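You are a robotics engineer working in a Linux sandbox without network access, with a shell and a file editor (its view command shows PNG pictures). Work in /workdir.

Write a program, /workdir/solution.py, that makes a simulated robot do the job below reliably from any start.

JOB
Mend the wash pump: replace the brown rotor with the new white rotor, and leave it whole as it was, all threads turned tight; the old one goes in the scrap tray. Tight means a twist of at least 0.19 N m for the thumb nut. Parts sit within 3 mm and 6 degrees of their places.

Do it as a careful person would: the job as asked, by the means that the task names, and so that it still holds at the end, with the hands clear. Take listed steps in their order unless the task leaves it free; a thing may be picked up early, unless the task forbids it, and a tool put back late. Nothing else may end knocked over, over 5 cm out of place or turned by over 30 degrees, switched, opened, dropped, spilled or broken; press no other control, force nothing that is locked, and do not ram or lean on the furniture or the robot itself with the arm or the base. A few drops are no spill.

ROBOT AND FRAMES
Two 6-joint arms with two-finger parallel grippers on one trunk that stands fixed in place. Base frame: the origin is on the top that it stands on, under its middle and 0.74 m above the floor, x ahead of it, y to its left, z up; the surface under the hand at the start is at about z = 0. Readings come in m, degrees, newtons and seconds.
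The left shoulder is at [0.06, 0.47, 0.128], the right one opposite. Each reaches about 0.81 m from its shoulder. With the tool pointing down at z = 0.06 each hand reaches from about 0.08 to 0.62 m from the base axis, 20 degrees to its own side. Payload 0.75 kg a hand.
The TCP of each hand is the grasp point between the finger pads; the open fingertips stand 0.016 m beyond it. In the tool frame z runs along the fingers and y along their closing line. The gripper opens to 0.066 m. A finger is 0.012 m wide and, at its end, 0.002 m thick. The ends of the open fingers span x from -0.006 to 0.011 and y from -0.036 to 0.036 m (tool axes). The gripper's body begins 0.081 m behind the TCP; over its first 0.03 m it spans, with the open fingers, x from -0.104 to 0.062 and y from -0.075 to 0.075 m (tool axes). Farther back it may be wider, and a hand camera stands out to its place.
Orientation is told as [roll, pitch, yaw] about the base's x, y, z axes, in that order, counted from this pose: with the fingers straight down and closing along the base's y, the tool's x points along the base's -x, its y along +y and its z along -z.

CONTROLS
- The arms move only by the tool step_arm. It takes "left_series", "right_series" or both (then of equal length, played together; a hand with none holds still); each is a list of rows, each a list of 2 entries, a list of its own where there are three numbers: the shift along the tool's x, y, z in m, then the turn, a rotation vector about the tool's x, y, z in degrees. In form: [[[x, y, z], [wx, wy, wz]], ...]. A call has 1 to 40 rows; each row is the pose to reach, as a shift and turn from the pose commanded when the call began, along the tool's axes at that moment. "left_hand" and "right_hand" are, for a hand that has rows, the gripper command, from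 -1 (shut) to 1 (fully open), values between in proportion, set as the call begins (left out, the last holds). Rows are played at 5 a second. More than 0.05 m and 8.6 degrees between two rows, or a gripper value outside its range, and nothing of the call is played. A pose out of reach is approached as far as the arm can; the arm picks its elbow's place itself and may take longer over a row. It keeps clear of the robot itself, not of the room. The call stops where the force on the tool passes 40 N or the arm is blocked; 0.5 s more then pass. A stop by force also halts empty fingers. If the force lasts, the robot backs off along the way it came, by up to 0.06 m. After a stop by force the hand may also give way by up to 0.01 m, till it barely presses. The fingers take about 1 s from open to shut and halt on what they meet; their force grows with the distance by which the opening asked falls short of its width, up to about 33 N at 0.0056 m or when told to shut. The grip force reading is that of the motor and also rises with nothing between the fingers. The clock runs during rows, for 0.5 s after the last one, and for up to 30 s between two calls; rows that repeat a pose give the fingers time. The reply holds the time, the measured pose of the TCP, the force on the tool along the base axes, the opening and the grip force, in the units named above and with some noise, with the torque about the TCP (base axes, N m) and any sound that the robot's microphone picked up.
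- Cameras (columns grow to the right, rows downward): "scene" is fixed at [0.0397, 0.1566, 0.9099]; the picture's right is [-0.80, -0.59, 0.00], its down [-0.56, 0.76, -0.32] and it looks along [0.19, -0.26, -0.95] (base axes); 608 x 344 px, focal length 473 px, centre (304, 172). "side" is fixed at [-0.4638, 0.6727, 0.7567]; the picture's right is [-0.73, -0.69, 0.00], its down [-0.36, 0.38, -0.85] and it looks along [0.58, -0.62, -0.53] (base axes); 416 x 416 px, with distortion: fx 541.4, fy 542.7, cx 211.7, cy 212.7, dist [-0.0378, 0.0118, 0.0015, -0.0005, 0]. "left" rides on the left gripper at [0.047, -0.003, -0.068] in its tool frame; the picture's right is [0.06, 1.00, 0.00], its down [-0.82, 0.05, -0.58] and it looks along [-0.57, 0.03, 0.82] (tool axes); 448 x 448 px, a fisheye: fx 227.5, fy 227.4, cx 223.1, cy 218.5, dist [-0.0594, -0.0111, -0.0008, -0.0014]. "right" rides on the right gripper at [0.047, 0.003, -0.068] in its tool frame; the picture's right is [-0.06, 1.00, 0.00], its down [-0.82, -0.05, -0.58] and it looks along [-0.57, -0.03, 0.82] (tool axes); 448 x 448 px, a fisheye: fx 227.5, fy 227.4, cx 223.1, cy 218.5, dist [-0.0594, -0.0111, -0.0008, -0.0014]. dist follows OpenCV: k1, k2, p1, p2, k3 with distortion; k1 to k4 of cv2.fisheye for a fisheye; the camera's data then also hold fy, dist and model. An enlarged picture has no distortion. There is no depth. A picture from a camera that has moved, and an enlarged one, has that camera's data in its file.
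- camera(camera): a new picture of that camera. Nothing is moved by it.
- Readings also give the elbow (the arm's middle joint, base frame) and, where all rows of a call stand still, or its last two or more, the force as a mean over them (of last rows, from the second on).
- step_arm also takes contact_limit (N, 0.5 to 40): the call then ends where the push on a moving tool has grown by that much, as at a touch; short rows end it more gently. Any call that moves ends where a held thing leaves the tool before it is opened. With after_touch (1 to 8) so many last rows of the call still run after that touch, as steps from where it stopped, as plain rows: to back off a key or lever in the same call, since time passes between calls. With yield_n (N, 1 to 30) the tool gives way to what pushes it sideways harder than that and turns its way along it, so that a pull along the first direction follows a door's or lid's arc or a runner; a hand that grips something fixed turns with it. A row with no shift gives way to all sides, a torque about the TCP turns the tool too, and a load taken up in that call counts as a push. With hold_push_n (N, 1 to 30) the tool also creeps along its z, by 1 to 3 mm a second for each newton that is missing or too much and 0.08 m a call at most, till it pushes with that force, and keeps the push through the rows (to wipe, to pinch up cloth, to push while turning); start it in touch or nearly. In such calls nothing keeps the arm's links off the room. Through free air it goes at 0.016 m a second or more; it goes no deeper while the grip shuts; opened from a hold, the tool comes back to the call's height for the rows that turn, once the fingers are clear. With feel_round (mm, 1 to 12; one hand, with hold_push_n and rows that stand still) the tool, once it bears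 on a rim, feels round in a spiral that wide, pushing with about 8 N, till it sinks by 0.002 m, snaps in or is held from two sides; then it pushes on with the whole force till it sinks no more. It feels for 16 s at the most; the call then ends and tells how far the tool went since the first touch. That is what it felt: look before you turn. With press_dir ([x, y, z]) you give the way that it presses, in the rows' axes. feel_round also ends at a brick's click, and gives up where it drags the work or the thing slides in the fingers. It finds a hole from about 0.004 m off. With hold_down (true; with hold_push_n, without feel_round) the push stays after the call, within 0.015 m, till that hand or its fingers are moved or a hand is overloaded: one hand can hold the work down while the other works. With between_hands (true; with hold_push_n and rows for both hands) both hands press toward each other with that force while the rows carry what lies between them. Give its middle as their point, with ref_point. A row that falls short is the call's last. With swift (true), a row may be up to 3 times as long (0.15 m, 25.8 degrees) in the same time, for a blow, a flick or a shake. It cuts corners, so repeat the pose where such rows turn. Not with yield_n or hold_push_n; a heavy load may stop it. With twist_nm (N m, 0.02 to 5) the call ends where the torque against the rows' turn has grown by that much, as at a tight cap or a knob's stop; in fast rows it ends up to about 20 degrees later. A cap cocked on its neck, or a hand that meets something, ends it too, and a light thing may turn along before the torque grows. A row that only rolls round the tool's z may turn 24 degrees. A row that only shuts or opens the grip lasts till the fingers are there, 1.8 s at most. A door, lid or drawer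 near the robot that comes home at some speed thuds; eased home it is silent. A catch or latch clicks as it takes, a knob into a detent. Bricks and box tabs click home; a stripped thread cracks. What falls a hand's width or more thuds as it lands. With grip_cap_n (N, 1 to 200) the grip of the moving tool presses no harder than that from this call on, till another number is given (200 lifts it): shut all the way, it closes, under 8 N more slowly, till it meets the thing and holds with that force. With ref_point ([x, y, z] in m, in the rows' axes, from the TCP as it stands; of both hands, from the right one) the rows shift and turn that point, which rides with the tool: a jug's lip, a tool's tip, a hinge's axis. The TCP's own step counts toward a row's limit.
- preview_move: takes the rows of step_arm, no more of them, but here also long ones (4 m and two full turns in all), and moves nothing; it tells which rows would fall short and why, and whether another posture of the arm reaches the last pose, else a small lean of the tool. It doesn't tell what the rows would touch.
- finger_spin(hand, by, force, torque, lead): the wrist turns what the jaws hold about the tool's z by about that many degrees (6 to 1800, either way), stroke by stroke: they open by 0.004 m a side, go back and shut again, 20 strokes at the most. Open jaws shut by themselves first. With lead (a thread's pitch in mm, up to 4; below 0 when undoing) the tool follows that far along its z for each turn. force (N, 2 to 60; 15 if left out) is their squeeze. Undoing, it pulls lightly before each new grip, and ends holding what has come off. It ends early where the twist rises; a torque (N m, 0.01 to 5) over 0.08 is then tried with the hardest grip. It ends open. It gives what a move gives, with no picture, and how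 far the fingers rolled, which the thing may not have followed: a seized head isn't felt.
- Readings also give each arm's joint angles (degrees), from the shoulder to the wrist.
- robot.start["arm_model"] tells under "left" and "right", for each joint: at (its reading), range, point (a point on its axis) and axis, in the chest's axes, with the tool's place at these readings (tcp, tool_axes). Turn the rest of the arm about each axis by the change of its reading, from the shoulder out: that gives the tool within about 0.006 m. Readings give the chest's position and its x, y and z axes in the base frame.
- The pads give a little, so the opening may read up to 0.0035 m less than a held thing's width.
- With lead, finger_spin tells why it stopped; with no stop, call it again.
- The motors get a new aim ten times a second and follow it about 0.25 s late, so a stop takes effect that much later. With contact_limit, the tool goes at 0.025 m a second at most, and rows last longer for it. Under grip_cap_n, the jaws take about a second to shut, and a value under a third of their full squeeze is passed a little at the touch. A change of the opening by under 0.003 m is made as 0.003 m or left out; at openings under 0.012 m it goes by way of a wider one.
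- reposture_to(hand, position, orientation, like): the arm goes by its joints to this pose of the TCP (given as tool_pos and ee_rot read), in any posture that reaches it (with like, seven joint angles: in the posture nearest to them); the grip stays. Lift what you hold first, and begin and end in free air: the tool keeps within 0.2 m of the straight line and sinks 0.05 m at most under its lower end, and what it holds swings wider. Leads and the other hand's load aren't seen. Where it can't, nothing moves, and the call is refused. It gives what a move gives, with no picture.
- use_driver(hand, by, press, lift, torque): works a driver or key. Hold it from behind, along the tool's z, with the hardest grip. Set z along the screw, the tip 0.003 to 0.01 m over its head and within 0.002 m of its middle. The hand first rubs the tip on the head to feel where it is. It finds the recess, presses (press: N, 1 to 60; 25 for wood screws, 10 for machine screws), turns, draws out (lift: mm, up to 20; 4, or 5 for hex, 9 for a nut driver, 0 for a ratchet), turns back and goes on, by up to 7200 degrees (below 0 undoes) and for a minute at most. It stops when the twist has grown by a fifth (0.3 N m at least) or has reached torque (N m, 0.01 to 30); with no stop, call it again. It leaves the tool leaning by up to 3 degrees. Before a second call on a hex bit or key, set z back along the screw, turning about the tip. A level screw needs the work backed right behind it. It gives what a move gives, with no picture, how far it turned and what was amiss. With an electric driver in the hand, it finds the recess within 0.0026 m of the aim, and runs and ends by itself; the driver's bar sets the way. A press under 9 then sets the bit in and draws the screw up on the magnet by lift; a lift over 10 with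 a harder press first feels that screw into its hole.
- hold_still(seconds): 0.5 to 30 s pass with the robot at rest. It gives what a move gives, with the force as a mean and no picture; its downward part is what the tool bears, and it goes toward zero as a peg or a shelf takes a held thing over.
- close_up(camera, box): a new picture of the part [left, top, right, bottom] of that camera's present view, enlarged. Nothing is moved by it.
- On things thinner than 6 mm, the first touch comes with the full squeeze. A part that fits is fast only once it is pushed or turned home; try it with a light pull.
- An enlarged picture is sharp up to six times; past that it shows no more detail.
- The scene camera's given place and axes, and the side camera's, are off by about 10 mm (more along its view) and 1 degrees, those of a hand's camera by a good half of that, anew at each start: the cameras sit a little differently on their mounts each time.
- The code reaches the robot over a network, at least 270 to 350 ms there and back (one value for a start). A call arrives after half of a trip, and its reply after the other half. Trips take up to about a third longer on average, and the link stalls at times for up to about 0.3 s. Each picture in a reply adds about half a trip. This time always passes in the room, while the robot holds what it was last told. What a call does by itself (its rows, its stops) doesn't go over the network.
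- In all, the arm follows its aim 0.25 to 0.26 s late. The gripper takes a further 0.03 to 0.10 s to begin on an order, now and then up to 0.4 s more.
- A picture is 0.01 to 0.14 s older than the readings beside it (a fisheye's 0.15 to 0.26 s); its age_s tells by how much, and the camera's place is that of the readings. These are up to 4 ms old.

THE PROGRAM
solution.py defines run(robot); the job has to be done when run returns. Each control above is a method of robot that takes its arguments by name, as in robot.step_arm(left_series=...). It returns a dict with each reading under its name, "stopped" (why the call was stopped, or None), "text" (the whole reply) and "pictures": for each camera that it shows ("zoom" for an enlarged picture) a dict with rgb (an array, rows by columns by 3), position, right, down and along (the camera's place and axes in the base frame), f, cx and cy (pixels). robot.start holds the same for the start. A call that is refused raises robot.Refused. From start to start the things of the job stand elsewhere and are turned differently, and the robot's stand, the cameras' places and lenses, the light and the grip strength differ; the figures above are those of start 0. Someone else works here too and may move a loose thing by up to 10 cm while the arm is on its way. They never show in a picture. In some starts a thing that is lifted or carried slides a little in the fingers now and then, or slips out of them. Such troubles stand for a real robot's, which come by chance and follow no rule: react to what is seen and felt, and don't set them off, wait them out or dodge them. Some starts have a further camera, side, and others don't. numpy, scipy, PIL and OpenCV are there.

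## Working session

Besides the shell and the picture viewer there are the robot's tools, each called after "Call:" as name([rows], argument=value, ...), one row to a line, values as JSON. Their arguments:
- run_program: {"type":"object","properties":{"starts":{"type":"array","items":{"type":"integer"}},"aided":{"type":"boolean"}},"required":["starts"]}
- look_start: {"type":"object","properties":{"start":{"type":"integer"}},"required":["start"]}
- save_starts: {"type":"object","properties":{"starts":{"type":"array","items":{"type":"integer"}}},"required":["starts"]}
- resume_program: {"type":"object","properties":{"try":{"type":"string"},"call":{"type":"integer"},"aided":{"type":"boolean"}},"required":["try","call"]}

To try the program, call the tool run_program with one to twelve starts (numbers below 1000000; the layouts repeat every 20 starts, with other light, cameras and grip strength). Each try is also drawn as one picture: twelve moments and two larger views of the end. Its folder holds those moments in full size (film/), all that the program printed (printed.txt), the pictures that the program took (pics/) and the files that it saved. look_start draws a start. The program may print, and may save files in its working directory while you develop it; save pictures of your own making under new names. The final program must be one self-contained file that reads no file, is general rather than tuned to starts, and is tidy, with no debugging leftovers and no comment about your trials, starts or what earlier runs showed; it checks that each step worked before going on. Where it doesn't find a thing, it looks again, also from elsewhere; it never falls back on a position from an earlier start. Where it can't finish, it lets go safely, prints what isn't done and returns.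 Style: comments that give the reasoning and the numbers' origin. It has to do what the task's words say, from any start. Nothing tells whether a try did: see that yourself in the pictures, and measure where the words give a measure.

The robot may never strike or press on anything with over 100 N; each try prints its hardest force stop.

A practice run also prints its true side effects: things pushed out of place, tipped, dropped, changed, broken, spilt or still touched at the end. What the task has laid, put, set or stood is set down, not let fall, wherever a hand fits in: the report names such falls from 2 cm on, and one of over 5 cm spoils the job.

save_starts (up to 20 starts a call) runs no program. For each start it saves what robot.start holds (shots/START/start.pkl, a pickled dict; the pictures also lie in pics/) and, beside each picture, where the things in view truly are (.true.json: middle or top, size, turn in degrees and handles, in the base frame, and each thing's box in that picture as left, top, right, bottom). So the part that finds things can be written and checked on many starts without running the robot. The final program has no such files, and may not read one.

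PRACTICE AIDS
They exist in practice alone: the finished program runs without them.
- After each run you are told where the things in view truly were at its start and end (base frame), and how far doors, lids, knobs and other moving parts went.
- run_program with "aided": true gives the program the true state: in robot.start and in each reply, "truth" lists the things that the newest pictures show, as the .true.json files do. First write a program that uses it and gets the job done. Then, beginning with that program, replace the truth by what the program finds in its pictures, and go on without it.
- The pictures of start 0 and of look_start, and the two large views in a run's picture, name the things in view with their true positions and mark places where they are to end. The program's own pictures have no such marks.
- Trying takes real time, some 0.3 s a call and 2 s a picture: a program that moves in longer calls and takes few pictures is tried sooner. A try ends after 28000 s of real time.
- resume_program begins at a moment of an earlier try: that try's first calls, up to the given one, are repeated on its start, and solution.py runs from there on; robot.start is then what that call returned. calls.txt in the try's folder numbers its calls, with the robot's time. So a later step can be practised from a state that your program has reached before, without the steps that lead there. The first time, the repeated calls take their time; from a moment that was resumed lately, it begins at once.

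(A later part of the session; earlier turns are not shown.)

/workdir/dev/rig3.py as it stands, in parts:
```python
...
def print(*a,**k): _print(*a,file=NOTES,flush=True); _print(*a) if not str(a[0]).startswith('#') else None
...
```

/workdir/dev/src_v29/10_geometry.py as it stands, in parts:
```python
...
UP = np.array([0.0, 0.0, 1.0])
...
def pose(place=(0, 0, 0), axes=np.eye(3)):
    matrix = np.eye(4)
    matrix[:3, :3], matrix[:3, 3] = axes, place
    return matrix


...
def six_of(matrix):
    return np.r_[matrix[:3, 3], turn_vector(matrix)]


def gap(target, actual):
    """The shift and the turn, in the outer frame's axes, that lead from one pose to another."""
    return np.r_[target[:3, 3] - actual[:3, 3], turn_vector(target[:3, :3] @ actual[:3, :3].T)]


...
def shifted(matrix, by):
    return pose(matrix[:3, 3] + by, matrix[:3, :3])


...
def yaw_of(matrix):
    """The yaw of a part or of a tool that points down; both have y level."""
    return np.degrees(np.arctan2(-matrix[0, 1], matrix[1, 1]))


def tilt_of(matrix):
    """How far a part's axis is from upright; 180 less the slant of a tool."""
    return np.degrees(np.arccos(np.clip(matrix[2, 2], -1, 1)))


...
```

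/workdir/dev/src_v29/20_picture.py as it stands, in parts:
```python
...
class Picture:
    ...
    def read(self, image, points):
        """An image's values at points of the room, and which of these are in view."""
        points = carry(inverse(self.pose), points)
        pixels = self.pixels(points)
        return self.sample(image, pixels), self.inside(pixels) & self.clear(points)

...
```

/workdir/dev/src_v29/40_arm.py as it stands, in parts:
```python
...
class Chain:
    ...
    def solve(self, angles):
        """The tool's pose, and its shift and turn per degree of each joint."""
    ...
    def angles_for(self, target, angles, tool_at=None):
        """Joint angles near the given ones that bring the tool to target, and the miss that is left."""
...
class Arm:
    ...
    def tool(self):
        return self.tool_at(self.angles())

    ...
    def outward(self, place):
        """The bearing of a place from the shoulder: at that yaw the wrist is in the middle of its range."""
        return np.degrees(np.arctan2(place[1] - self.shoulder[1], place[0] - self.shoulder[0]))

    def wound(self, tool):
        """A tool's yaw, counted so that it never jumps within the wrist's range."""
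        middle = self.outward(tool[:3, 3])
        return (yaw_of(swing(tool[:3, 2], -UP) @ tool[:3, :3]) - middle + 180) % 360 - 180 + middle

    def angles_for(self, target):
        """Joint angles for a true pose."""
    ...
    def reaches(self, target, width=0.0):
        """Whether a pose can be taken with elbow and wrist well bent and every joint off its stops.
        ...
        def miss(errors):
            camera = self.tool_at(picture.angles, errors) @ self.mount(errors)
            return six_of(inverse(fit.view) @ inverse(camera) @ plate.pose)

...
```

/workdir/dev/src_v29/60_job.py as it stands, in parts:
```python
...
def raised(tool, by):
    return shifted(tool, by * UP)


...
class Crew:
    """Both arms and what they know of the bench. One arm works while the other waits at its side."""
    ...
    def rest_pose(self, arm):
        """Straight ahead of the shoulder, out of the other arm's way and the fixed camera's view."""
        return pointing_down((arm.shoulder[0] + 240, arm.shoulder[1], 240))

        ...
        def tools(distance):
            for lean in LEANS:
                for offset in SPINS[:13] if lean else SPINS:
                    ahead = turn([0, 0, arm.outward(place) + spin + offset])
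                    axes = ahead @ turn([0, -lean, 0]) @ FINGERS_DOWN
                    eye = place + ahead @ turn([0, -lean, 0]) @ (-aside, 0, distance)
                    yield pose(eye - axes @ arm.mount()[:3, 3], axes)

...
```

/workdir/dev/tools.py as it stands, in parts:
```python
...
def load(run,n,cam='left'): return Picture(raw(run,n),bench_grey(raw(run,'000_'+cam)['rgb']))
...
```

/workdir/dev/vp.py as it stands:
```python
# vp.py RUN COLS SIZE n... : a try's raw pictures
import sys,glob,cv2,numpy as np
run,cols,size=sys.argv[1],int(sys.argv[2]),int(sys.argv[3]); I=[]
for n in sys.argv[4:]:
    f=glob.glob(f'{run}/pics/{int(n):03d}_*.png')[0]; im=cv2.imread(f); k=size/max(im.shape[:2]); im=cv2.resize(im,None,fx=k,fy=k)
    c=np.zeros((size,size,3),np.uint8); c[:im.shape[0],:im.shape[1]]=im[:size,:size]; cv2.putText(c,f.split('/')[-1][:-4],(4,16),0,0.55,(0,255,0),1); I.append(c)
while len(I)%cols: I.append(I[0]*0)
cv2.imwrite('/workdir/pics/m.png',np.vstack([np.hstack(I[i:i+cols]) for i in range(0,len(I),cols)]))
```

Call:
run_program(starts=[124,125,128,129,131,133,134,137,138,139,142,143])

```text
start 124: the program ran to its end; ended at 1546 s after 530 calls; force stops 0; side effects: none; picture: runs/039_start124/film.png
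truly, at the start (base frame, m): pump motor middle [0.256, 0.08, 0.055], turned -90.0 degrees; white rotor middle [0.381, 0.216, 0.023], turned 173.0 degrees; diffuser ring middle [0.27, 0.08, 0.071], turned -90.0 degrees; pump housing middle [0.286, 0.08, 0.086], turned -90.0 degrees; thumb nut middle [0.27, 0.132, 0.097], turned -90.0 degrees; thumb nut middle [0.27, 0.028, 0.097], turned -90.0 degrees; brown rotor middle [0.27, 0.08, 0.055], turned -90.0 degrees; scrap top [0.314, -0.162, 0.004], turned -104.0 degrees; scrap tray middle [0.314, -0.162, 0.015], turned -104.0 degrees; leaflet middle [0.596, 0.031, 0.133], turned -85.0 degrees
truly, at the end (base frame, m): pump motor middle [0.255, 0.08, 0.055], turned -91.0 degrees; white rotor middle [0.27, 0.08, 0.055], turned 133.0 degrees; pump housing middle [0.286, 0.08, 0.086], turned -91.0 degrees; thumb nut middle [0.271, 0.132, 0.097], turned 81.0 degrees; thumb nut middle [0.269, 0.028, 0.097], turned -158.0 degrees; brown rotor middle [0.316, -0.158, 0.027], turned -108.0 degrees; scrap top [0.314, -0.162, 0.004], turned -105.0 degrees; scrap tray middle [0.314, -0.162, 0.015], turned -105.0 degrees
The pump is mended; twist on the nuts: 0.39 N m and 0.34 N m

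start 125: the program ran to its end; ended at 1570 s after 536 calls; force stops 0; side effects: none; picture: runs/039_start125/film.png
truly, at the start (base frame, m): pump motor middle [0.256, 0.08, 0.055], turned -90.0 degrees; white rotor middle [0.209, -0.045, 0.023], turned -46.0 degrees; diffuser ring middle [0.27, 0.08, 0.071], turned -90.0 degrees; pump housing middle [0.286, 0.08, 0.086], turned -90.0 degrees; thumb nut middle [0.27, 0.132, 0.097], turned -90.0 degrees; thumb nut middle [0.27, 0.028, 0.097], turned -90.0 degrees; brown rotor middle [0.27, 0.08, 0.055], turned -90.0 degrees; scrap top [0.31, -0.131, 0.004], turned -95.0 degrees; scrap tray middle [0.31, -0.131, 0.015], turned -95.0 degrees; leaflet middle [0.559, -0.042, 0.133], turned -100.0 degrees
truly, at the end (base frame, m): pump motor middle [0.256, 0.08, 0.055], turned -91.0 degrees; white rotor middle [0.27, 0.081, 0.055], turned -48.0 degrees; diffuser ring middle [0.27, 0.079, 0.071], turned -91.0 degrees; pump housing middle [0.286, 0.08, 0.086], turned -91.0 degrees; thumb nut middle [0.271, 0.132, 0.097], turned 145.0 degrees; thumb nut middle [0.269, 0.028, 0.097], turned 175.0 degrees; brown rotor middle [0.311, -0.13, 0.027], turned -106.0 degrees; scrap top [0.31, -0.131, 0.004], turned -95.0 degrees; scrap tray middle [0.31, -0.131, 0.015], turned -95.0 degrees
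The pump is mended; twist on the nuts: 0.36 N m and 0.35 N m

start 128: the program ran to its end; ended at 1524 s after 529 calls; force stops 0; side effects: none; picture: runs/039_start128/film.png
truly, at the start (base frame, m): pump motor middle [0.256, 0.13, 0.055], turned -90.0 degrees; white rotor middle [0.168, 0.05, 0.023], turned 107.0 degrees; diffuser ring middle [0.27, 0.13, 0.071], turned -90.0 degrees; pump housing middle [0.286, 0.13, 0.086], turned -90.0 degrees; thumb nut middle [0.27, 0.182, 0.097], turned -90.0 degrees; thumb nut middle [0.27, 0.078, 0.097], turned -90.0 degrees; brown rotor middle [0.27, 0.13, 0.055], turned -90.0 degrees; scrap top [0.301, -0.148, 0.004], turned -116.0 degrees; scrap tray middle [0.301, -0.148, 0.015], turned -116.0 degrees; leaflet middle [0.653, 0.18, 0.133], turned -85.0 degrees
truly, at the end (base frame, m): pump motor middle [0.256, 0.13, 0.055], turned -91.0 degrees; white rotor middle [0.27, 0.13, 0.055], turned 123.0 degrees; pump housing middle [0.286, 0.13, 0.086], turned -91.0 degrees; thumb nut middle [0.271, 0.182, 0.097], turned 144.0 degrees; thumb nut middle [0.269, 0.078, 0.097], turned -170.0 degrees; brown rotor middle [0.3, -0.145, 0.027], turned -107.0 degrees; scrap top [0.301, -0.148, 0.004], turned -116.0 degrees; scrap tray middle [0.301, -0.148, 0.015], turned -116.0 degrees
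The pump is mended; twist on the nuts: 0.41 N m and 0.38 N m

start 129: the program ran to its end; ended at 1654 s after 552 calls; force stops 0; side effects: none; picture: runs/039_start129/film.png
truly, at the start (base frame, m): pump motor middle [0.156, -0.02, 0.055], turned -90.0 degrees; white rotor middle [0.274, -0.123, 0.023], turned -96.0 degrees; diffuser ring middle [0.17, -0.02, 0.071], turned -90.0 degrees; pump housing middle [0.186, -0.02, 0.086], turned -90.0 degrees; thumb nut middle [0.17, 0.032, 0.097], turned -90.0 degrees; thumb nut middle [0.17, -0.072, 0.097], turned -90.0 degrees; brown rotor middle [0.17, -0.02, 0.055], turned -90.0 degrees; scrap top [0.235, -0.247, 0.004], turned -86.0 degrees; leaflet middle [0.457, -0.06, 0.133], turned -77.0 degrees; scrap tray middle [0.235, -0.247, 0.015], turned -86.0 degrees
truly, at the end (base frame, m): pump motor middle [0.156, -0.02, 0.055], turned -91.0 degrees; white rotor middle [0.17, -0.02, 0.055], turned -95.0 degrees; diffuser ring middle [0.17, -0.021, 0.071], turned -91.0 degrees; pump housing middle [0.186, -0.021, 0.086], turned -91.0 degrees; thumb nut middle [0.171, 0.032, 0.097], turned 142.0 degrees; thumb nut middle [0.169, -0.072, 0.097], turned -135.0 degrees; brown rotor middle [0.232, -0.242, 0.027], turned -114.0 degrees; scrap top [0.235, -0.247, 0.004], turned -86.0 degrees; scrap tray middle [0.235, -0.247, 0.015], turned -86.0 degrees
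the second thumb nut has slipped out of the fingers; trying again
The pump is mended; twist on the nuts: 0.32 N m and 0.30 N m

start 131: the program ran to its end; ended at 1518 s after 530 calls; force stops 0; side effects: none; picture: runs/039_start131/film.png
truly, at the start (base frame, m): pump motor middle [0.256, 0.13, 0.055], turned -90.0 degrees; white rotor middle [0.409, 0.112, 0.023], turned -76.0 degrees; pump housing middle [0.286, 0.13, 0.086], turned -90.0 degrees; thumb nut middle [0.27, 0.182, 0.097], turned -90.0 degrees; thumb nut middle [0.27, 0.078, 0.097], turned -90.0 degrees; brown rotor middle [0.27, 0.13, 0.055], turned -90.0 degrees; scrap top [0.453, -0.037, 0.004], turned -80.0 degrees; scrap tray middle [0.453, -0.037, 0.015], turned -80.0 degrees; leaflet middle [0.641, 0.077, 0.133], turned -90.0 degrees
truly, at the end (base frame, m): pump motor middle [0.256, 0.13, 0.055], turned -91.0 degrees; white rotor middle [0.27, 0.129, 0.055], turned -90.0 degrees; pump housing middle [0.287, 0.129, 0.086], turned -91.0 degrees; thumb nut middle [0.271, 0.182, 0.097], turned 53.0 degrees; thumb nut middle [0.269, 0.078, 0.097], turned 137.0 degrees; brown rotor middle [0.452, -0.036, 0.027], turned -113.0 degrees; scrap top [0.453, -0.037, 0.004], turned -80.0 degrees
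The pump is mended; twist on the nuts: 0.35 N m and 0.32 N m

start 133: the program ran to its end; ended at 1651 s after 555 calls; force stops 0; side effects: none; picture: runs/039_start133/film.png
truly, at the start (base frame, m): pump motor middle [0.256, 0.08, 0.055], turned -90.0 degrees; white rotor middle [0.137, 0.128, 0.023], turned 77.0 degrees; diffuser ring middle [0.27, 0.08, 0.071], turned -90.0 degrees; pump housing middle [0.286, 0.08, 0.086], turned -90.0 degrees; thumb nut middle [0.27, 0.132, 0.097], turned -90.0 degrees; thumb nut middle [0.27, 0.028, 0.097], turned -90.0 degrees; brown rotor middle [0.27, 0.08, 0.055], turned -90.0 degrees; scrap top [0.328, -0.17, 0.004], turned -83.0 degrees; scrap tray middle [0.328, -0.17, 0.015], turned -83.0 degrees; leaflet middle [0.551, 0.018, 0.133], turned -82.0 degrees
truly, at the end (base frame, m): pump motor middle [0.256, 0.08, 0.055], turned -91.0 degrees; white rotor middle [0.271, 0.08, 0.055], turned 89.0 degrees; pump housing middle [0.286, 0.079, 0.086], turned -91.0 degrees; thumb nut middle [0.271, 0.132, 0.097], turned 40.0 degrees; thumb nut middle [0.269, 0.028, 0.097], turned 177.0 degrees; brown rotor middle [0.322, -0.167, 0.027], turned -103.0 degrees; scrap top [0.328, -0.17, 0.004], turned -83.0 degrees; scrap tray middle [0.328, -0.17, 0.015], turned -83.0 degrees
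The pump is mended; twist on the nuts: 0.35 N m and 0.38 N m

start 134: the program ran to its end; ended at 1674 s after 572 calls; force stops 0; side effects: none; picture: runs/039_start134/film.png
truly, at the start (base frame, m): pump motor middle [0.256, 0.13, 0.055], turned -90.0 degrees; white rotor middle [0.102, -0.04, 0.023], turned -34.0 degrees; pump housing middle [0.286, 0.13, 0.086], turned -90.0 degrees; thumb nut middle [0.27, 0.182, 0.097], turned -90.0 degrees; thumb nut middle [0.27, 0.078, 0.097], turned -90.0 degrees; brown rotor middle [0.27, 0.13, 0.055], turned -90.0 degrees; scrap top [0.364, -0.123, 0.004], turned -101.0 degrees; scrap tray middle [0.364, -0.123, 0.015], turned -101.0 degrees; leaflet middle [0.608, 0.014, 0.133], turned -80.0 degrees
truly, at the end (base frame, m): pump motor middle [0.256, 0.13, 0.055], turned -91.0 degrees; white rotor middle [0.27, 0.13, 0.055], turned -19.0 degrees; pump housing middle [0.287, 0.129, 0.086], turned -91.0 degrees; thumb nut middle [0.271, 0.182, 0.097], turned 143.0 degrees; thumb nut middle [0.269, 0.078, 0.097], turned 178.0 degrees; brown rotor middle [0.367, -0.119, 0.027], turned -112.0 degrees; scrap top [0.364, -0.123, 0.004], turned -101.0 degrees; scrap tray middle [0.364, -0.123, 0.015], turned -101.0 degrees
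The pump is mended; twist on the nuts: 0.39 N m and 0.34 N m

start 137: the program ran to its end; ended at 1656 s after 544 calls; force stops 0; side effects: none; picture: runs/039_start137/film.png
truly, at the start (base frame, m): pump motor middle [0.256, 0.08, 0.055], turned -90.0 degrees; white rotor middle [0.177, -0.13, 0.023], turned 161.0 degrees; diffuser ring middle [0.27, 0.08, 0.071], turned -90.0 degrees; pump housing middle [0.286, 0.08, 0.086], turned -90.0 degrees; thumb nut middle [0.27, 0.132, 0.097], turned -90.0 degrees; thumb nut middle [0.27, 0.028, 0.097], turned -90.0 degrees; scrap top [0.338, -0.138, 0.004], turned -85.0 degrees; scrap tray middle [0.338, -0.138, 0.015], turned -85.0 degrees; leaflet middle [0.561, -0.015, 0.133], turned -80.0 degrees
truly, at the end (base frame, m): pump motor middle [0.256, 0.08, 0.055], turned -91.0 degrees; white rotor middle [0.27, 0.081, 0.055], turned 158.0 degrees; pump housing middle [0.286, 0.079, 0.086], turned -91.0 degrees; thumb nut middle [0.271, 0.132, 0.097], turned 155.0 degrees; thumb nut middle [0.269, 0.028, 0.097], turned 81.0 degrees; brown rotor middle [0.339, -0.139, 0.027], turned -109.0 degrees; scrap top [0.338, -0.138, 0.004], turned -85.0 degrees; scrap tray middle [0.338, -0.138, 0.015], turned -85.0 degrees
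The pump is mended; twist on the nuts: 0.37 N m and 0.30 N m

start 138: the program ran to its end; ended at 1576 s after 543 calls; force stops 0; side effects: none; picture: runs/039_start138/film.png
truly, at the start (base frame, m): pump motor middle [0.156, 0.13, 0.055], turned -90.0 degrees; white rotor middle [0.198, 0.021, 0.023], turned 103.0 degrees; pump housing middle [0.186, 0.13, 0.086], turned -90.0 degrees; thumb nut middle [0.17, 0.182, 0.097], turned -90.0 degrees; thumb nut middle [0.17, 0.078, 0.097], turned -90.0 degrees; brown rotor middle [0.17, 0.13, 0.055], turned -90.0 degrees; scrap top [0.214, -0.132, 0.004], turned -108.0 degrees; scrap tray middle [0.214, -0.132, 0.015], turned -108.0 degrees
truly, at the end (base frame, m): pump motor middle [0.156, 0.13, 0.055], turned -91.0 degrees; white rotor middle [0.17, 0.129, 0.055], turned 117.0 degrees; pump housing middle [0.186, 0.129, 0.086], turned -91.0 degrees; thumb nut middle [0.171, 0.182, 0.097], turned 139.0 degrees; thumb nut middle [0.169, 0.078, 0.097], turned 169.0 degrees; brown rotor middle [0.213, -0.134, 0.027], turned -104.0 degrees; scrap top [0.214, -0.132, 0.004], turned -108.0 degrees; scrap tray middle [0.214, -0.132, 0.015], turned -108.0 degrees
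the fingers have lost the second thumb nut; trying again
The pump is mended; twist on the nuts: 0.38 N m and 0.30 N m

start 139: the program ran to its end; ended at 1885 s after 663 calls; force stops 0; side effects: none; picture: runs/039_start139/film.png
truly, at the start (base frame, m): pump motor middle [0.256, 0.08, 0.055], turned -90.0 degrees; white rotor middle [0.099, -0.131, 0.023], turned 88.0 degrees; pump housing middle [0.286, 0.08, 0.086], turned -90.0 degrees; thumb nut middle [0.27, 0.132, 0.097], turned -90.0 degrees; thumb nut middle [0.27, 0.028, 0.097], turned -90.0 degrees; brown rotor middle [0.27, 0.08, 0.055], turned -90.0 degrees; scrap top [0.326, -0.088, 0.004], turned 81.0 degrees; scrap tray middle [0.326, -0.088, 0.015], turned 81.0 degrees; leaflet middle [0.545, -0.003, 0.133], turned -82.0 degrees
truly, at the end (base frame, m): pump motor middle [0.255, 0.08, 0.055], turned -90.0 degrees; white rotor middle [0.269, 0.08, 0.055], turned 77.0 degrees; diffuser ring middle [0.27, 0.079, 0.071], turned -90.0 degrees; pump housing middle [0.285, 0.079, 0.086], turned -91.0 degrees; thumb nut middle [0.779, 0.682, 0.013], turned -141.0 degrees; thumb nut middle [0.182, 0.25, 0.007], turned 13.0 degrees; brown rotor middle [0.318, -0.086, 0.027], turned -103.0 degrees; scrap top [0.326, -0.088, 0.004], turned 81.0 degrees; scrap tray middle [0.326, -0.088, 0.015], turned 81.0 degrees
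the first thumb nut has slipped out of the fingers; trying again
the first thumb nut has slipped out of the fingers; trying again
the first thumb nut is nowhere to be seen; trying again
the first thumb nut is nowhere to be seen; trying again
Stopped, since the first thumb nut is nowhere to be seen. Not done: screw on the first thumb nut, screw on the second thumb nut, check that the first thumb nut is still tight, take the hands away.

start 142: the program ran to its end; ended at 6 s after 3 calls; force stops 0; side effects: none; picture: runs/039_start142/film.png
truly, at the start (base frame, m): pump motor middle [0.156, 0.08, 0.055], turned -90.0 degrees; white rotor middle [0.076, 0.204, 0.023], turned -120.0 degrees; pump housing middle [0.186, 0.08, 0.086], turned -90.0 degrees; thumb nut middle [0.17, 0.132, 0.097], turned -90.0 degrees; thumb nut middle [0.17, 0.028, 0.097], turned -90.0 degrees; brown rotor middle [0.17, 0.08, 0.055], turned -90.0 degrees; scrap top [0.23, -0.181, 0.004], turned -82.0 degrees; leaflet middle [0.456, -0.013, 0.133], turned -83.0 degrees; scrap tray middle [0.23, -0.181, 0.015], turned -82.0 degrees
truly, at the end (base frame, m): pump motor middle [0.156, 0.08, 0.055], turned -90.0 degrees; white rotor middle [0.076, 0.204, 0.023], turned -120.0 degrees; pump housing middle [0.186, 0.08, 0.086], turned -90.0 degrees; thumb nut middle [0.17, 0.132, 0.097], turned -90.0 degrees; thumb nut middle [0.17, 0.028, 0.097], turned -90.0 degrees; brown rotor middle [0.17, 0.08, 0.055], turned -90.0 degrees; scrap top [0.23, -0.181, 0.004], turned -82.0 degrees; leaflet middle [0.456, -0.013, 0.133], turned -83.0 degrees; scrap tray middle [0.23, -0.181, 0.015], turned -82.0 degrees
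a place is out of the right arm's reach; trying again
a place is out of the right arm's reach; trying again
Stopped, since a place is out of the right arm's reach. Not done: find the pump, find the white rotor, find the scrap tray, find bare bench for the parts, take off the first thumb nut, take off the second thumb nut, take off the housing, take off the diffuser ring, put the brown rotor in the scrap tray, put in the white rotor, put in the diffuser ring, put in the housing, screw on the first thumb nut, screw on the second thumb nut, check that the first thumb nut is still tight, take the hands away.

start 143: the program ran to its end; ended at 1662 s after 576 calls; force stops 0; side effects: none; picture: runs/039_start143/film.png
truly, at the start (base frame, m): pump motor middle [0.206, 0.08, 0.055], turned -90.0 degrees; white rotor middle [0.095, 0.059, 0.023], turned 41.0 degrees; diffuser ring middle [0.22, 0.08, 0.071], turned -90.0 degrees; pump housing middle [0.236, 0.08, 0.086], turned -90.0 degrees; thumb nut middle [0.22, 0.132, 0.097], turned -90.0 degrees; thumb nut middle [0.22, 0.028, 0.097], turned -90.0 degrees; brown rotor middle [0.22, 0.08, 0.055], turned -90.0 degrees; scrap top [0.355, -0.044, 0.004], turned -111.0 degrees; scrap tray middle [0.355, -0.044, 0.015], turned -111.0 degrees; leaflet middle [0.569, 0.141, 0.133], turned -93.0 degrees
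truly, at the end (base frame, m): pump motor middle [0.206, 0.08, 0.055], turned -91.0 degrees; white rotor middle [0.22, 0.08, 0.055], turned 27.0 degrees; diffuser ring middle [0.221, 0.08, 0.071], turned -91.0 degrees; pump housing middle [0.236, 0.079, 0.086], turned -91.0 degrees; thumb nut middle [0.221, 0.132, 0.097], turned 78.0 degrees; thumb nut middle [0.219, 0.028, 0.097], turned -178.0 degrees; brown rotor middle [0.353, -0.044, 0.027], turned -111.0 degrees; scrap top [0.355, -0.044, 0.004], turned -111.0 degrees; leaflet middle [0.569, 0.141, 0.133], turned -93.0 degrees
the second thumb nut is no longer where it was; trying again
the fingers have lost the second thumb nut; trying again
The pump is mended; twist on the nuts: 0.39 N m and 0.30 N m
```

Call:
save_starts(starts=[142,144,145,146,147,148,149,150,151,152,153,154,155,156,157,158,159,160,161,162])

```text
shots/142: start.pkl, pics/000_scene.true.json, pics/000_right.true.json, pics/000_left.true.json, pics/000_side.true.json
shots/144: start.pkl, pics/000_scene.true.json, pics/000_right.true.json, pics/000_left.true.json, pics/000_side.true.json
shots/145: start.pkl, pics/000_scene.true.json, pics/000_right.true.json, pics/000_left.true.json, pics/000_side.true.json
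shots/146: start.pkl, pics/000_scene.true.json, pics/000_right.true.json, pics/000_left.true.json, pics/000_side.true.json
shots/147: start.pkl, pics/000_scene.true.json, pics/000_right.true.json, pics/000_left.true.json, pics/000_side.true.json
shots/148: start.pkl, pics/000_scene.true.json, pics/000_right.true.json, pics/000_left.true.json, pics/000_side.true.json
shots/149: start.pkl, pics/000_scene.true.json, pics/000_right.true.json, pics/000_left.true.json, pics/000_side.true.json
shots/150: start.pkl, pics/000_scene.true.json, pics/000_right.true.json, pics/000_left.true.json, pics/000_side.true.json
shots/151: start.pkl, pics/000_scene.true.json, pics/000_right.true.json, pics/000_left.true.json, pics/000_side.true.json
shots/152: start.pkl, pics/000_scene.true.json, pics/000_right.true.json, pics/000_left.true.json, pics/000_side.true.json
shots/153: start.pkl, pics/000_scene.true.json, pics/000_right.true.json, pics/000_left.true.json, pics/000_side.true.json
shots/154: start.pkl, pics/000_scene.true.json, pics/000_right.true.json, pics/000_left.true.json, pics/000_side.true.json
shots/155: start.pkl, pics/000_scene.true.json, pics/000_right.true.json, pics/000_left.true.json, pics/000_side.true.json
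shots/156: start.pkl, pics/000_scene.true.json, pics/000_right.true.json, pics/000_left.true.json, pics/000_side.true.json
shots/157: start.pkl, pics/000_scene.true.json, pics/000_right.true.json, pics/000_left.true.json, pics/000_side.true.json
shots/158: start.pkl, pics/000_scene.true.json, pics/000_right.true.json, pics/000_left.true.json, pics/000_side.true.json
shots/159: start.pkl, pics/000_scene.true.json, pics/000_right.true.json, pics/000_left.true.json, pics/000_side.true.json
shots/160: start.pkl, pics/000_scene.true.json, pics/000_right.true.json, pics/000_left.true.json, pics/000_side.true.json
shots/161: start.pkl, pics/000_scene.true.json, pics/000_right.true.json, pics/000_left.true.json, pics/000_side.true.json
shots/162: start.pkl, pics/000_scene.true.json, pics/000_right.true.json, pics/000_left.true.json, pics/000_side.true.json
```

```bash
cd /workdir; cat runs/039_start142/calls.txt; ls shots | sort -n | tr '\n' ' '; ls runs/039_start139/pics | grep png | tail -110 | tr '\n' ' '
```

```text
1 2.8 s step_arm
2 4.6 s step_arm
3 6.3 s step_arm
0 1 2 3 4 5 6 7 8 9 10 11 12 13 14 15 16 17 18 19 142 144 145 146 147 148 149 150 151 152 153 154 155 156 157 158 159 160 161 162 447_zoom.png 449_zoom.png 450_left.png 454_zoom.png 460_zoom.png 464_zoom.png 465_zoom.png 466_zoom.png 475_zoom.png 478_zoom.png 484_zoom.png 485_zoom.png 486_zoom.png 488_zoom.png 489_left.png 493_zoom.png 499_zoom.png 507_zoom.png 508_zoom.png 509_zoom.png 511_left.png 512_left.png 514_left.png 515_zoom.png 517_zoom.png 523_right.png 524_zoom.png 529_left.png 530_zoom.png 534_scene.png 538_right.png 539_zoom.png 541_right.png 542_zoom.png 545_right.png 549_left.png 552_right.png 556_left.png 559_left.png 561_left.png 562_zoom.png 564_zoom.png 566_left.png 567_zoom.png 569_zoom.png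 573_right.png 576_left.png 578_left.png 580_zoom.png 581_zoom.png 582_zoom.png 584_left.png 585_left.png 588_left.png 589_zoom.png 591_zoom.png 596_right.png 597_zoom.png 602_left.png 603_zoom.png 606_scene.png 610_right.png 611_zoom.png 613_right.png 614_zoom.png 617_right.png 621_left.png 624_right.png 628_left.png 630_left.png 632_left.png 633_zoom.png 636_zoom.png 638_left.png 639_zoom.png 641_zoom.png 645_right.png 648_left.png 650_left.png 652_zoom.png 653_zoom.png 654_zoom.png 656_left.png 657_left.png 659_left.png 660_zoom.png 662_zoom.png 668_right.png 669_zoom.png 674_left.png 675_zoom.png 678_scene.png 682_right.png 683_zoom.png 685_right.png 686_zoom.png 689_right.png 693_left.png 696_right.png 700_left.png 703_left.png 705_left.png 706_zoom.png 708_zoom.png 713_right.png 717_left.png 718_zoom.png 720_zoom.png 723_left.png 725_left.png 
```

View /workdir/runs/039_start139/film.png

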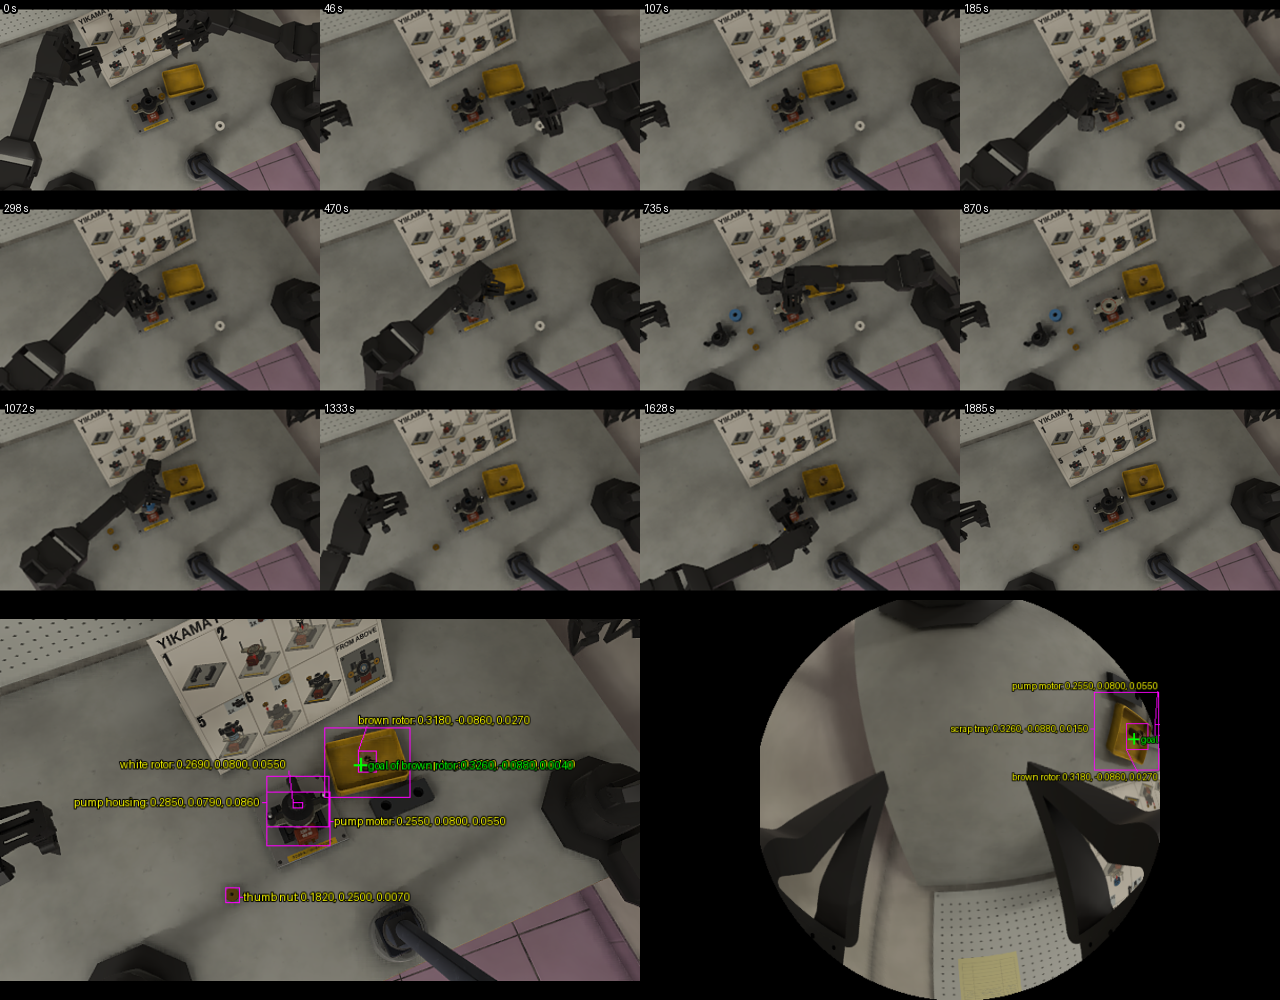

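```bash
cd /workdir; export OMP_NUM_THREADS=1; cat > dev/t55.py <<'E'
exec(open('/workdir/dev/tools.py').read())
for n in sorted(map(int,os.listdir('/workdir/shots'))):
    class R: start=pickle.load(open(f'/workdir/shots/{n}/start.pkl','rb'))
    c=Crew(R); o=f'{n} '
    for arm in (c.left,c.right):
        t=shifted(c.rest_pose(arm),max(0.0,arm.tool[2,3]-240)*UP)
        try: arm.angles_for(t); ok='ok'
        except Trouble: ok='OUT'
        o+=f'| {arm.tool[:3,3].round()} tilt {180-tilt_of(arm.tool):.0f} yaw {yaw_of(arm.tool):.0f} {ok} {arm.reaches(t)} '
    print(o)
print(c.right.chain.range)
for z in range(240,420,10):
    t=raised(c.rest_pose(c.right),z-240)
    try: print(z,c.right.angles_for(t).round(),c.right.reaches(t))
    except Trouble: print(z,'out')
E
python dev/t55.py; python dev/vp.py runs/039_start139 4 380 478 484 486 488 489 493 499 507 508 509 511 512
```

```text
0 | [318. 152. 231.] tilt 1 yaw -0 ok True | [ 268. -106.  283.] tilt 1 yaw 1 ok True 
1 | [327. 134. 231.] tilt 1 yaw -0 ok True | [ 330. -122.  231.] tilt 1 yaw 0 ok True 
2 | [349. 229. 232.] tilt 1 yaw -0 ok True | [284. -43. 254.] tilt 1 yaw 1 ok True 
3 | [388. 382. 258.] tilt 1 yaw -0 ok True | [347. -56. 229.] tilt 1 yaw 1 ok True 
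4 | [283. 213. 300.] tilt 1 yaw -0 ok True | [340. -93. 230.] tilt 1 yaw 0 ok True 
5 | [325. 263. 290.] tilt 1 yaw -0 ok True | [284. -45. 264.] tilt 1 yaw 1 ok True 
6 | [319. 153. 231.] tilt 1 yaw -0 ok True | [ 314. -161.  231.] tilt 1 yaw 0 ok True 
7 | [273.  96. 279.] tilt 1 yaw -0 ok True | [ 336. -105.  230.] tilt 1 yaw 0 ok True 
8 | [347. 308. 232.] tilt 1 yaw -0 ok True | [348. -45. 228.] tilt 2 yaw 1 ok True 
9 | [287.  27. 250.] tilt 1 yaw -1 ok True | [ 372. -304.  232.] tilt 1 yaw 0 ok True 
10 | [315. 162. 254.] tilt 1 yaw -0 ok True | [ 337. -101.  229.] tilt 1 yaw 1 ok True 
11 | [335. 350. 310.] tilt 1 yaw -0 ok True | [350. -37. 229.] tilt 1 yaw 1 ok True 
12 | [334. 113. 230.] tilt 1 yaw -0 ok True | [ 321. -146.  231.] tilt 1 yaw 0 ok True 
13 | [298. 193. 299.] tilt 1 yaw -0 ok True | [341. -84. 229.] tilt 1 yaw 0 ok True 
14 | [285. 211. 299.] tilt 1 yaw -0 ok True | [350. -38. 227.] tilt 1 yaw 0 ok True 
15 | [286. 210. 316.] tilt 1 yaw -0 ok True | [343. -73. 229.] tilt 1 yaw 1 ok True 
16 | [333. 114. 230.] tilt 1 yaw -0 ok True | [ 333. -114.  230.] tilt 1 yaw 0 ok True 
17 | [290. 203. 275.] tilt 1 yaw -0 ok True | [340. -88. 230.] tilt 1 yaw 1 ok True 
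18 | [354. 469. 276.] tilt 1 yaw -0 ok True | [ 395. -470.  202.] tilt 1 yaw -0 ok True 
19 | [363. 301. 257.] tilt 1 yaw -0 ok True | [346. -62. 229.] tilt 1 yaw 1 ok True 
142 | [398. 371. 280.] tilt 1 yaw -0 ok True | [352. -33. 216.] tilt 2 yaw 1 OUT False 
144 | [299. 190. 262.] tilt 1 yaw -0 ok True | [347. -56. 229.] tilt 1 yaw 0 ok True 
145 | [360. 212. 231.] tilt 1 yaw -0 ok True | [282. -53. 266.] tilt 1 yaw 0 ok True 
146 | [325. 140. 231.] tilt 1 yaw -0 ok True | [ 327. -130.  231.] tilt 1 yaw 0 ok True 
147 | [326. 136. 231.] tilt 1 yaw -0 ok True | [ 319. -149.  258.] tilt 1 yaw 0 ok True 
148 | [312. 278. 273.] tilt 1 yaw -0 ok True | [287. -17. 229.] tilt 1 yaw 1 ok True 
149 | [287.  17. 229.] tilt 1 yaw -1 ok True | [ 292. -199.  264.] tilt 1 yaw 0 ok True 
150 | [312. 166. 231.] tilt 1 yaw -0 ok True | [ 335. -109.  255.] tilt 1 yaw 1 ok True 
151 | [339. 358. 302.] tilt 1 yaw -0 ok True | [ 395. -470.  202.] tilt 1 yaw 0 ok True 
152 | [333. 116. 230.] tilt 1 yaw -0 ok True | [ 334. -109.  230.] tilt 1 yaw 1 ok True 
153 | [338. 247. 231.] tilt 1 yaw -0 ok True | [346. -65. 229.] tilt 1 yaw 0 ok True 
154 | [387. 384. 268.] tilt 1 yaw -0 ok True | [348. -52. 229.] tilt 1 yaw 1 ok True 
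155 | [416. 315. 231.] tilt 1 yaw -0 ok True | [349. -39. 229.] tilt 1 yaw 1 ok True 
156 | [362. 208. 231.] tilt 1 yaw -0 ok True | [ 322. -144.  270.] tilt 1 yaw 0 ok True 
157 | [291. 202. 303.] tilt 1 yaw -0 ok True | [347. -58. 229.] tilt 1 yaw 0 ok True 
158 | [288. 304. 305.] tilt 1 yaw 0 ok True | [ 395. -470.  203.] tilt 1 yaw -0 ok True 
159 | [327. 261. 284.] tilt 1 yaw -0 ok True | [283. -53. 264.] tilt 1 yaw 1 ok True 
160 | [319. 150. 231.] tilt 1 yaw -0 ok True | [ 324. -139.  269.] tilt 1 yaw 0 ok True 
161 | [333. 117. 231.] tilt 1 yaw -0 ok True | [ 317. -155.  231.] tilt 1 yaw 0 ok True 
162 | [361. 287. 232.] tilt 1 yaw -0 ok True | [349. -46. 229.] tilt 1 yaw 1 ok True 
[[-175.  175.]
 [-104.   70.]
 [   2.  178.]
 [-175.  175.]
 [-105.  126.]
 [-175.  175.]]
240 [  0. -22. 110.   0.  92.  -0.] True
250 [  0. -22. 108.   0.  94.  -0.] True
260 [  0. -22. 106.   0.  96.  -0.] True
270 [  0. -22. 104.   0.  98.  -0.] True
280 [  0. -22. 102.   0. 100.  -0.] True
290 [  0. -21. 100.   0. 102.  -0.] True
300 [  0. -21.  97.   0. 104.  -0.] True
310 [  0. -20.  95.   0. 105.  -0.] True
320 [  0. -20.  93.   0. 107.  -0.] True
330 [  0. -19.  90.   0. 109.  -0.] True
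340 [  0. -19.  87.   0. 111.  -0.] True
350 [  0. -18.  85.   0. 113.  -0.] True
360 [  0. -17.  82.   0. 115.  -0.] True
370 [  0. -16.  79.  -0. 117.  -0.] True
380 [  0. -15.  76.  -0. 119.  -0.] True
390 [  0. -14.  73.  -0. 121.  -0.] False
400 [  0. -13.  69.  -0. 124.  -0.] False
410 [  0. -12.  66.  -0. 126.  -0.] False
```

View /workdir/pics/m.png

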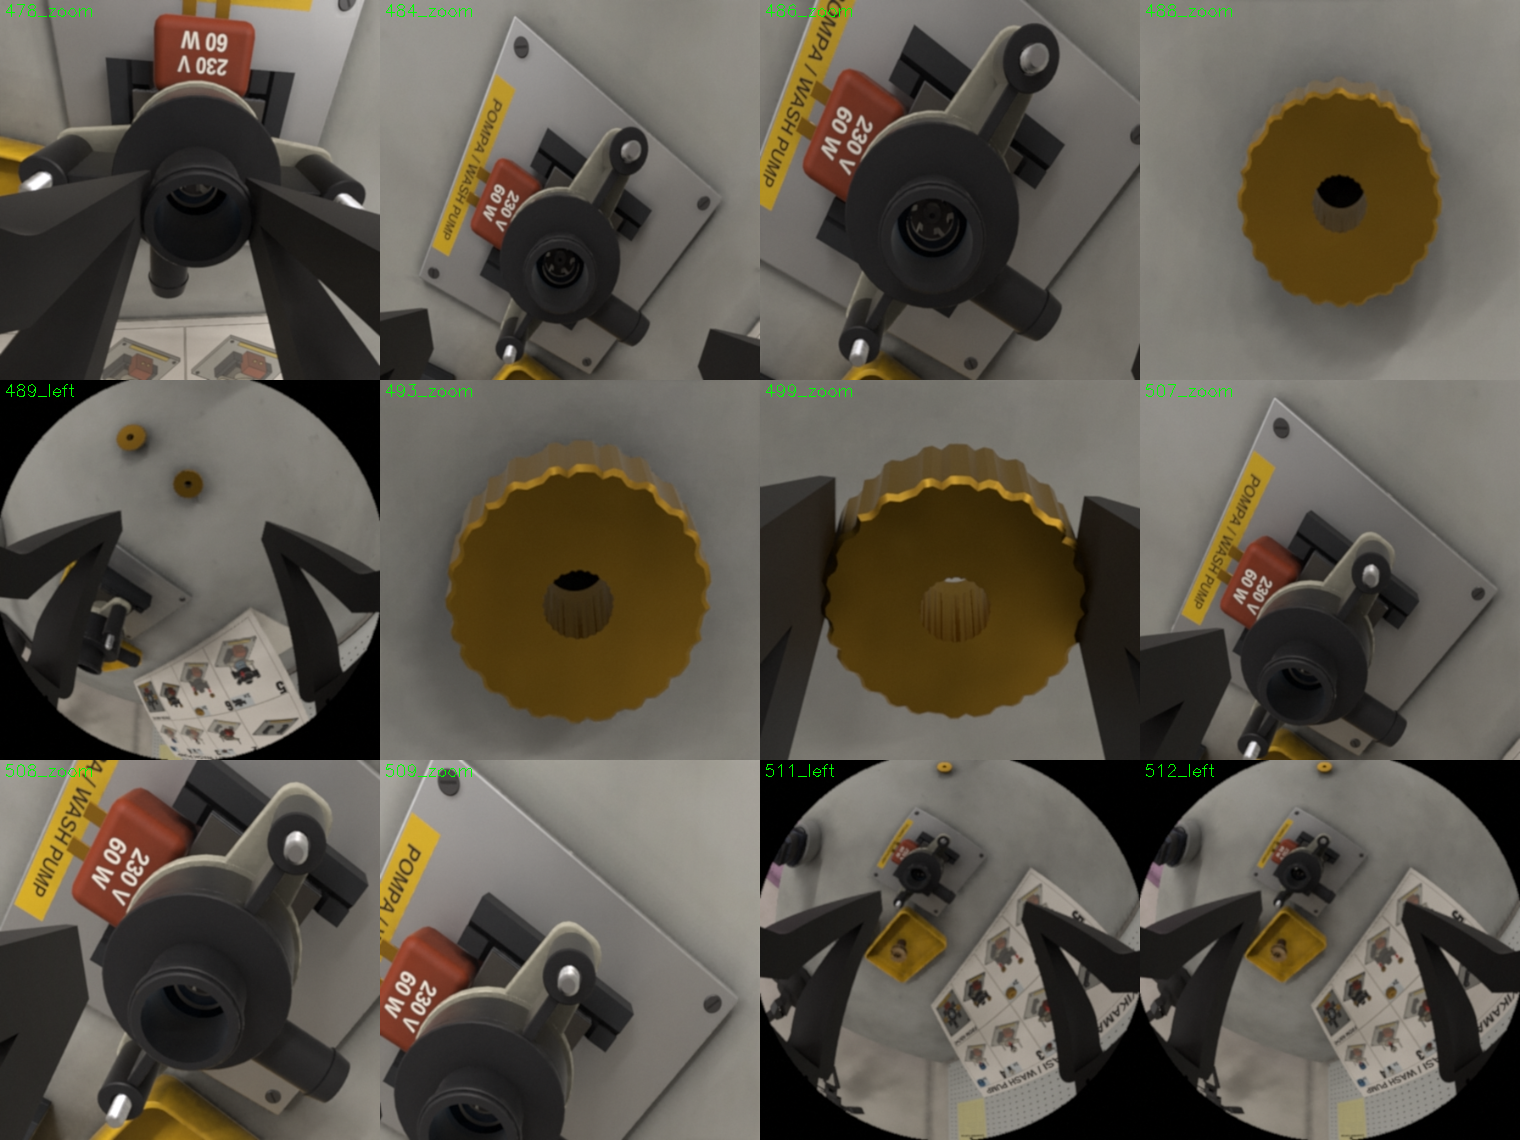

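```bash
cd /workdir; export OMP_NUM_THREADS=1; cat > dev/t56.py <<'E'
exec(open('/workdir/dev/tools.py').read())
for n in (142,8,14,18,155):
    class R: start=pickle.load(open(f'/workdir/shots/{n}/start.pkl','rb'))
    c=Crew(R)
    for arm in (c.left,c.right):
        ch=arm.chain; print(n,arm.side,ch.at,ch.axes[0],ch.axes[5],six_of(pose(ch.home[:3,3])).round()[:3], ch.solve(np.array([0,-20,105,0,95,0.]))[0].round(2).ravel()[:12])
        if n==142 and arm is c.right:
            print(ch.range.T)
            t=c.rest_pose(arm); swung = arm.outward(t[:3, 3]) - arm.outward(ch.home[:3, 3]); q=ch.at.copy(); q[0]+=swung/ch.axes[0,2]; q[5] += (arm.wound(t) - yaw_of(ch.home) - swung) / np.sign(ch.axes[5, 2])
            for k in range(10):
                tool,sl=ch.solve(q); miss=gap(t,tool); print('   ',q.round(),miss.round())
                step = np.linalg.solve(sl.T @ sl + 0.002 * np.eye(6), sl.T @ miss); q=np.clip(q + step * min(1, 25 / np.abs(step).max()), *ch.range.T)
E
python dev/t56.py; grep -n "chain.home\|chain.at\|\.home\|self\.at\b" src/*.py
```

```text
142 left [ 16.34   0.16  79.93  -0.1  101.04  16.15] [ 0.  0. -1.] [ 0.02 -0.01  1.  ] [398. 371. 280.] [ -1.    -0.     0.   312.44  -0.     1.    -0.   469.8   -0.    -0.    -1.   256.7 ]
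142 right [ 56.27  50.81  10.38   0.05 121.02  55.72] [0. 0. 1.] [-0.02 -0.03 -1.  ] [352. -33. 216.] [  -1.      0.      0.    312.46    0.      1.      0.   -470.21   -0.      0.     -1.    256.71]
[[-175. -104.    2. -175. -105. -175.]
 [ 175.   70.  178.  175.  126.  175.]]
    [ -0.  51.  10.   0. 121.  -0.] [-285.    0.   24.   -0.   -2.    0.]
    [ -0.  63.   2.   0. 126.  -0.] [-288.   -0.   97.   -0.  -11.    0.]
    [ -0.  70.   2.   0. 126.   0.] [-286.   -0.  163.   -0.  -18.    0.]
    [ -0.  70.   2.   0. 126.   0.] [-286.   -0.  163.   -0.  -18.    0.]
    [ -0.  70.   2.   0. 126.   0.] [-286.   -0.  163.   -0.  -18.    0.]
    [ -0.  70.   2.   0. 126.   0.] [-286.   -0.  163.   -0.  -18.    0.]
    [ -0.  70.   2.   0. 126.   0.] [-286.   -0.  163.   -0.  -18.    0.]
    [ -0.  70.   2.   0. 126.   0.] [-286.   -0.  163.   -0.  -18.    0.]
    [ -0.  70.   2.   0. 126.   0.] [-286.   -0.  163.   -0.  -18.    0.]
    [ -0.  70.   2.   0. 126.   0.] [-286.   -0.  163.   -0.  -18.    0.]
8 left [29.45 -4.86 94.91  0.05 91.11 29.25] [ 0.  0. -1.] [ 0.02 -0.01  1.  ] [347. 308. 232.] [ -1.    -0.     0.   312.33  -0.     1.    -0.   470.25  -0.    -0.    -1.   256.77]
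8 right [ 55.84  40.57  27.69   0.1  113.2   55.25] [0. 0. 1.] [-0.02 -0.02 -1.  ] [348. -44. 229.] [  -1.      0.      0.    312.28    0.      1.     -0.   -469.83   -0.     -0.     -1.    256.7 ]
14 left [ 49.03  -0.87  77.37   0.08 104.56  48.79] [ 0.  0. -1.] [ 0.01 -0.01  1.  ] [285. 211. 299.] [ -1.    -0.     0.   312.19  -0.     1.     0.   470.11  -0.     0.    -1.   256.77]
14 right [ 56.06  45.27  18.98   0.09 117.16  55.58] [0. 0. 1.] [-0.01 -0.02 -1.  ] [350. -38. 228.] [  -1.      0.      0.    312.13    0.      1.     -0.   -470.01   -0.     -0.     -1.    256.66]
18 left [  0.25 -11.1   93.04  -0.18  99.08  -0.21] [ 0.  0. -1.] [ 0.02 -0.    1.  ] [354. 469. 276.] [ -1.    -0.     0.   312.24  -0.     1.     0.   469.96  -0.     0.    -1.   256.68]
18 right [ 0.07 -3.73 99.31 -0.09 85.54  0.19] [0. 0. 1.] [-0.02 -0.   -1.  ] [ 395. -470.  202.] [  -1.      0.      0.    312.22    0.      1.     -0.   -470.1    -0.     -0.     -1.    256.72]
155 left [23.49  6.44 81.39 -0.04 93.44 23.31] [ 0.  0. -1.] [ 0.02 -0.01  1.  ] [416. 316. 231.] [ -1.    -0.     0.   312.4   -0.     1.     0.   470.09  -0.     0.    -1.   256.61]
155 right [ 56.11  44.62  19.96   0.1  116.8   55.61] [0. 0. 1.] [-0.01 -0.02 -1.  ] [349. -39. 229.] [  -1.      0.      0.    312.32    0.      1.      0.   -469.92   -0.      0.     -1.    256.57]
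src/40_arm.py:40:        self.at = np.array(model["at"])[self.JOINTS]
src/40_arm.py:44:        self.home = pose(1000 * np.array(model["tcp"]) + chest, turn(turn_vector(np.array(model["tool_axes"]).T)))
src/40_arm.py:49:        for point, axis, angle in zip(self.points, self.axes, angles - self.at):
src/40_arm.py:54:        tool = link @ self.home
src/40_arm.py:161:        swung = self.outward(target[:3, 3]) - self.outward(self.chain.home[:3, 3])
src/40_arm.py:162:        seed = self.chain.at.copy()
src/40_arm.py:164:        seed[5] += (self.wound(target) - yaw_of(self.chain.home) - swung) / np.sign(self.chain.axes[5, 2])
```

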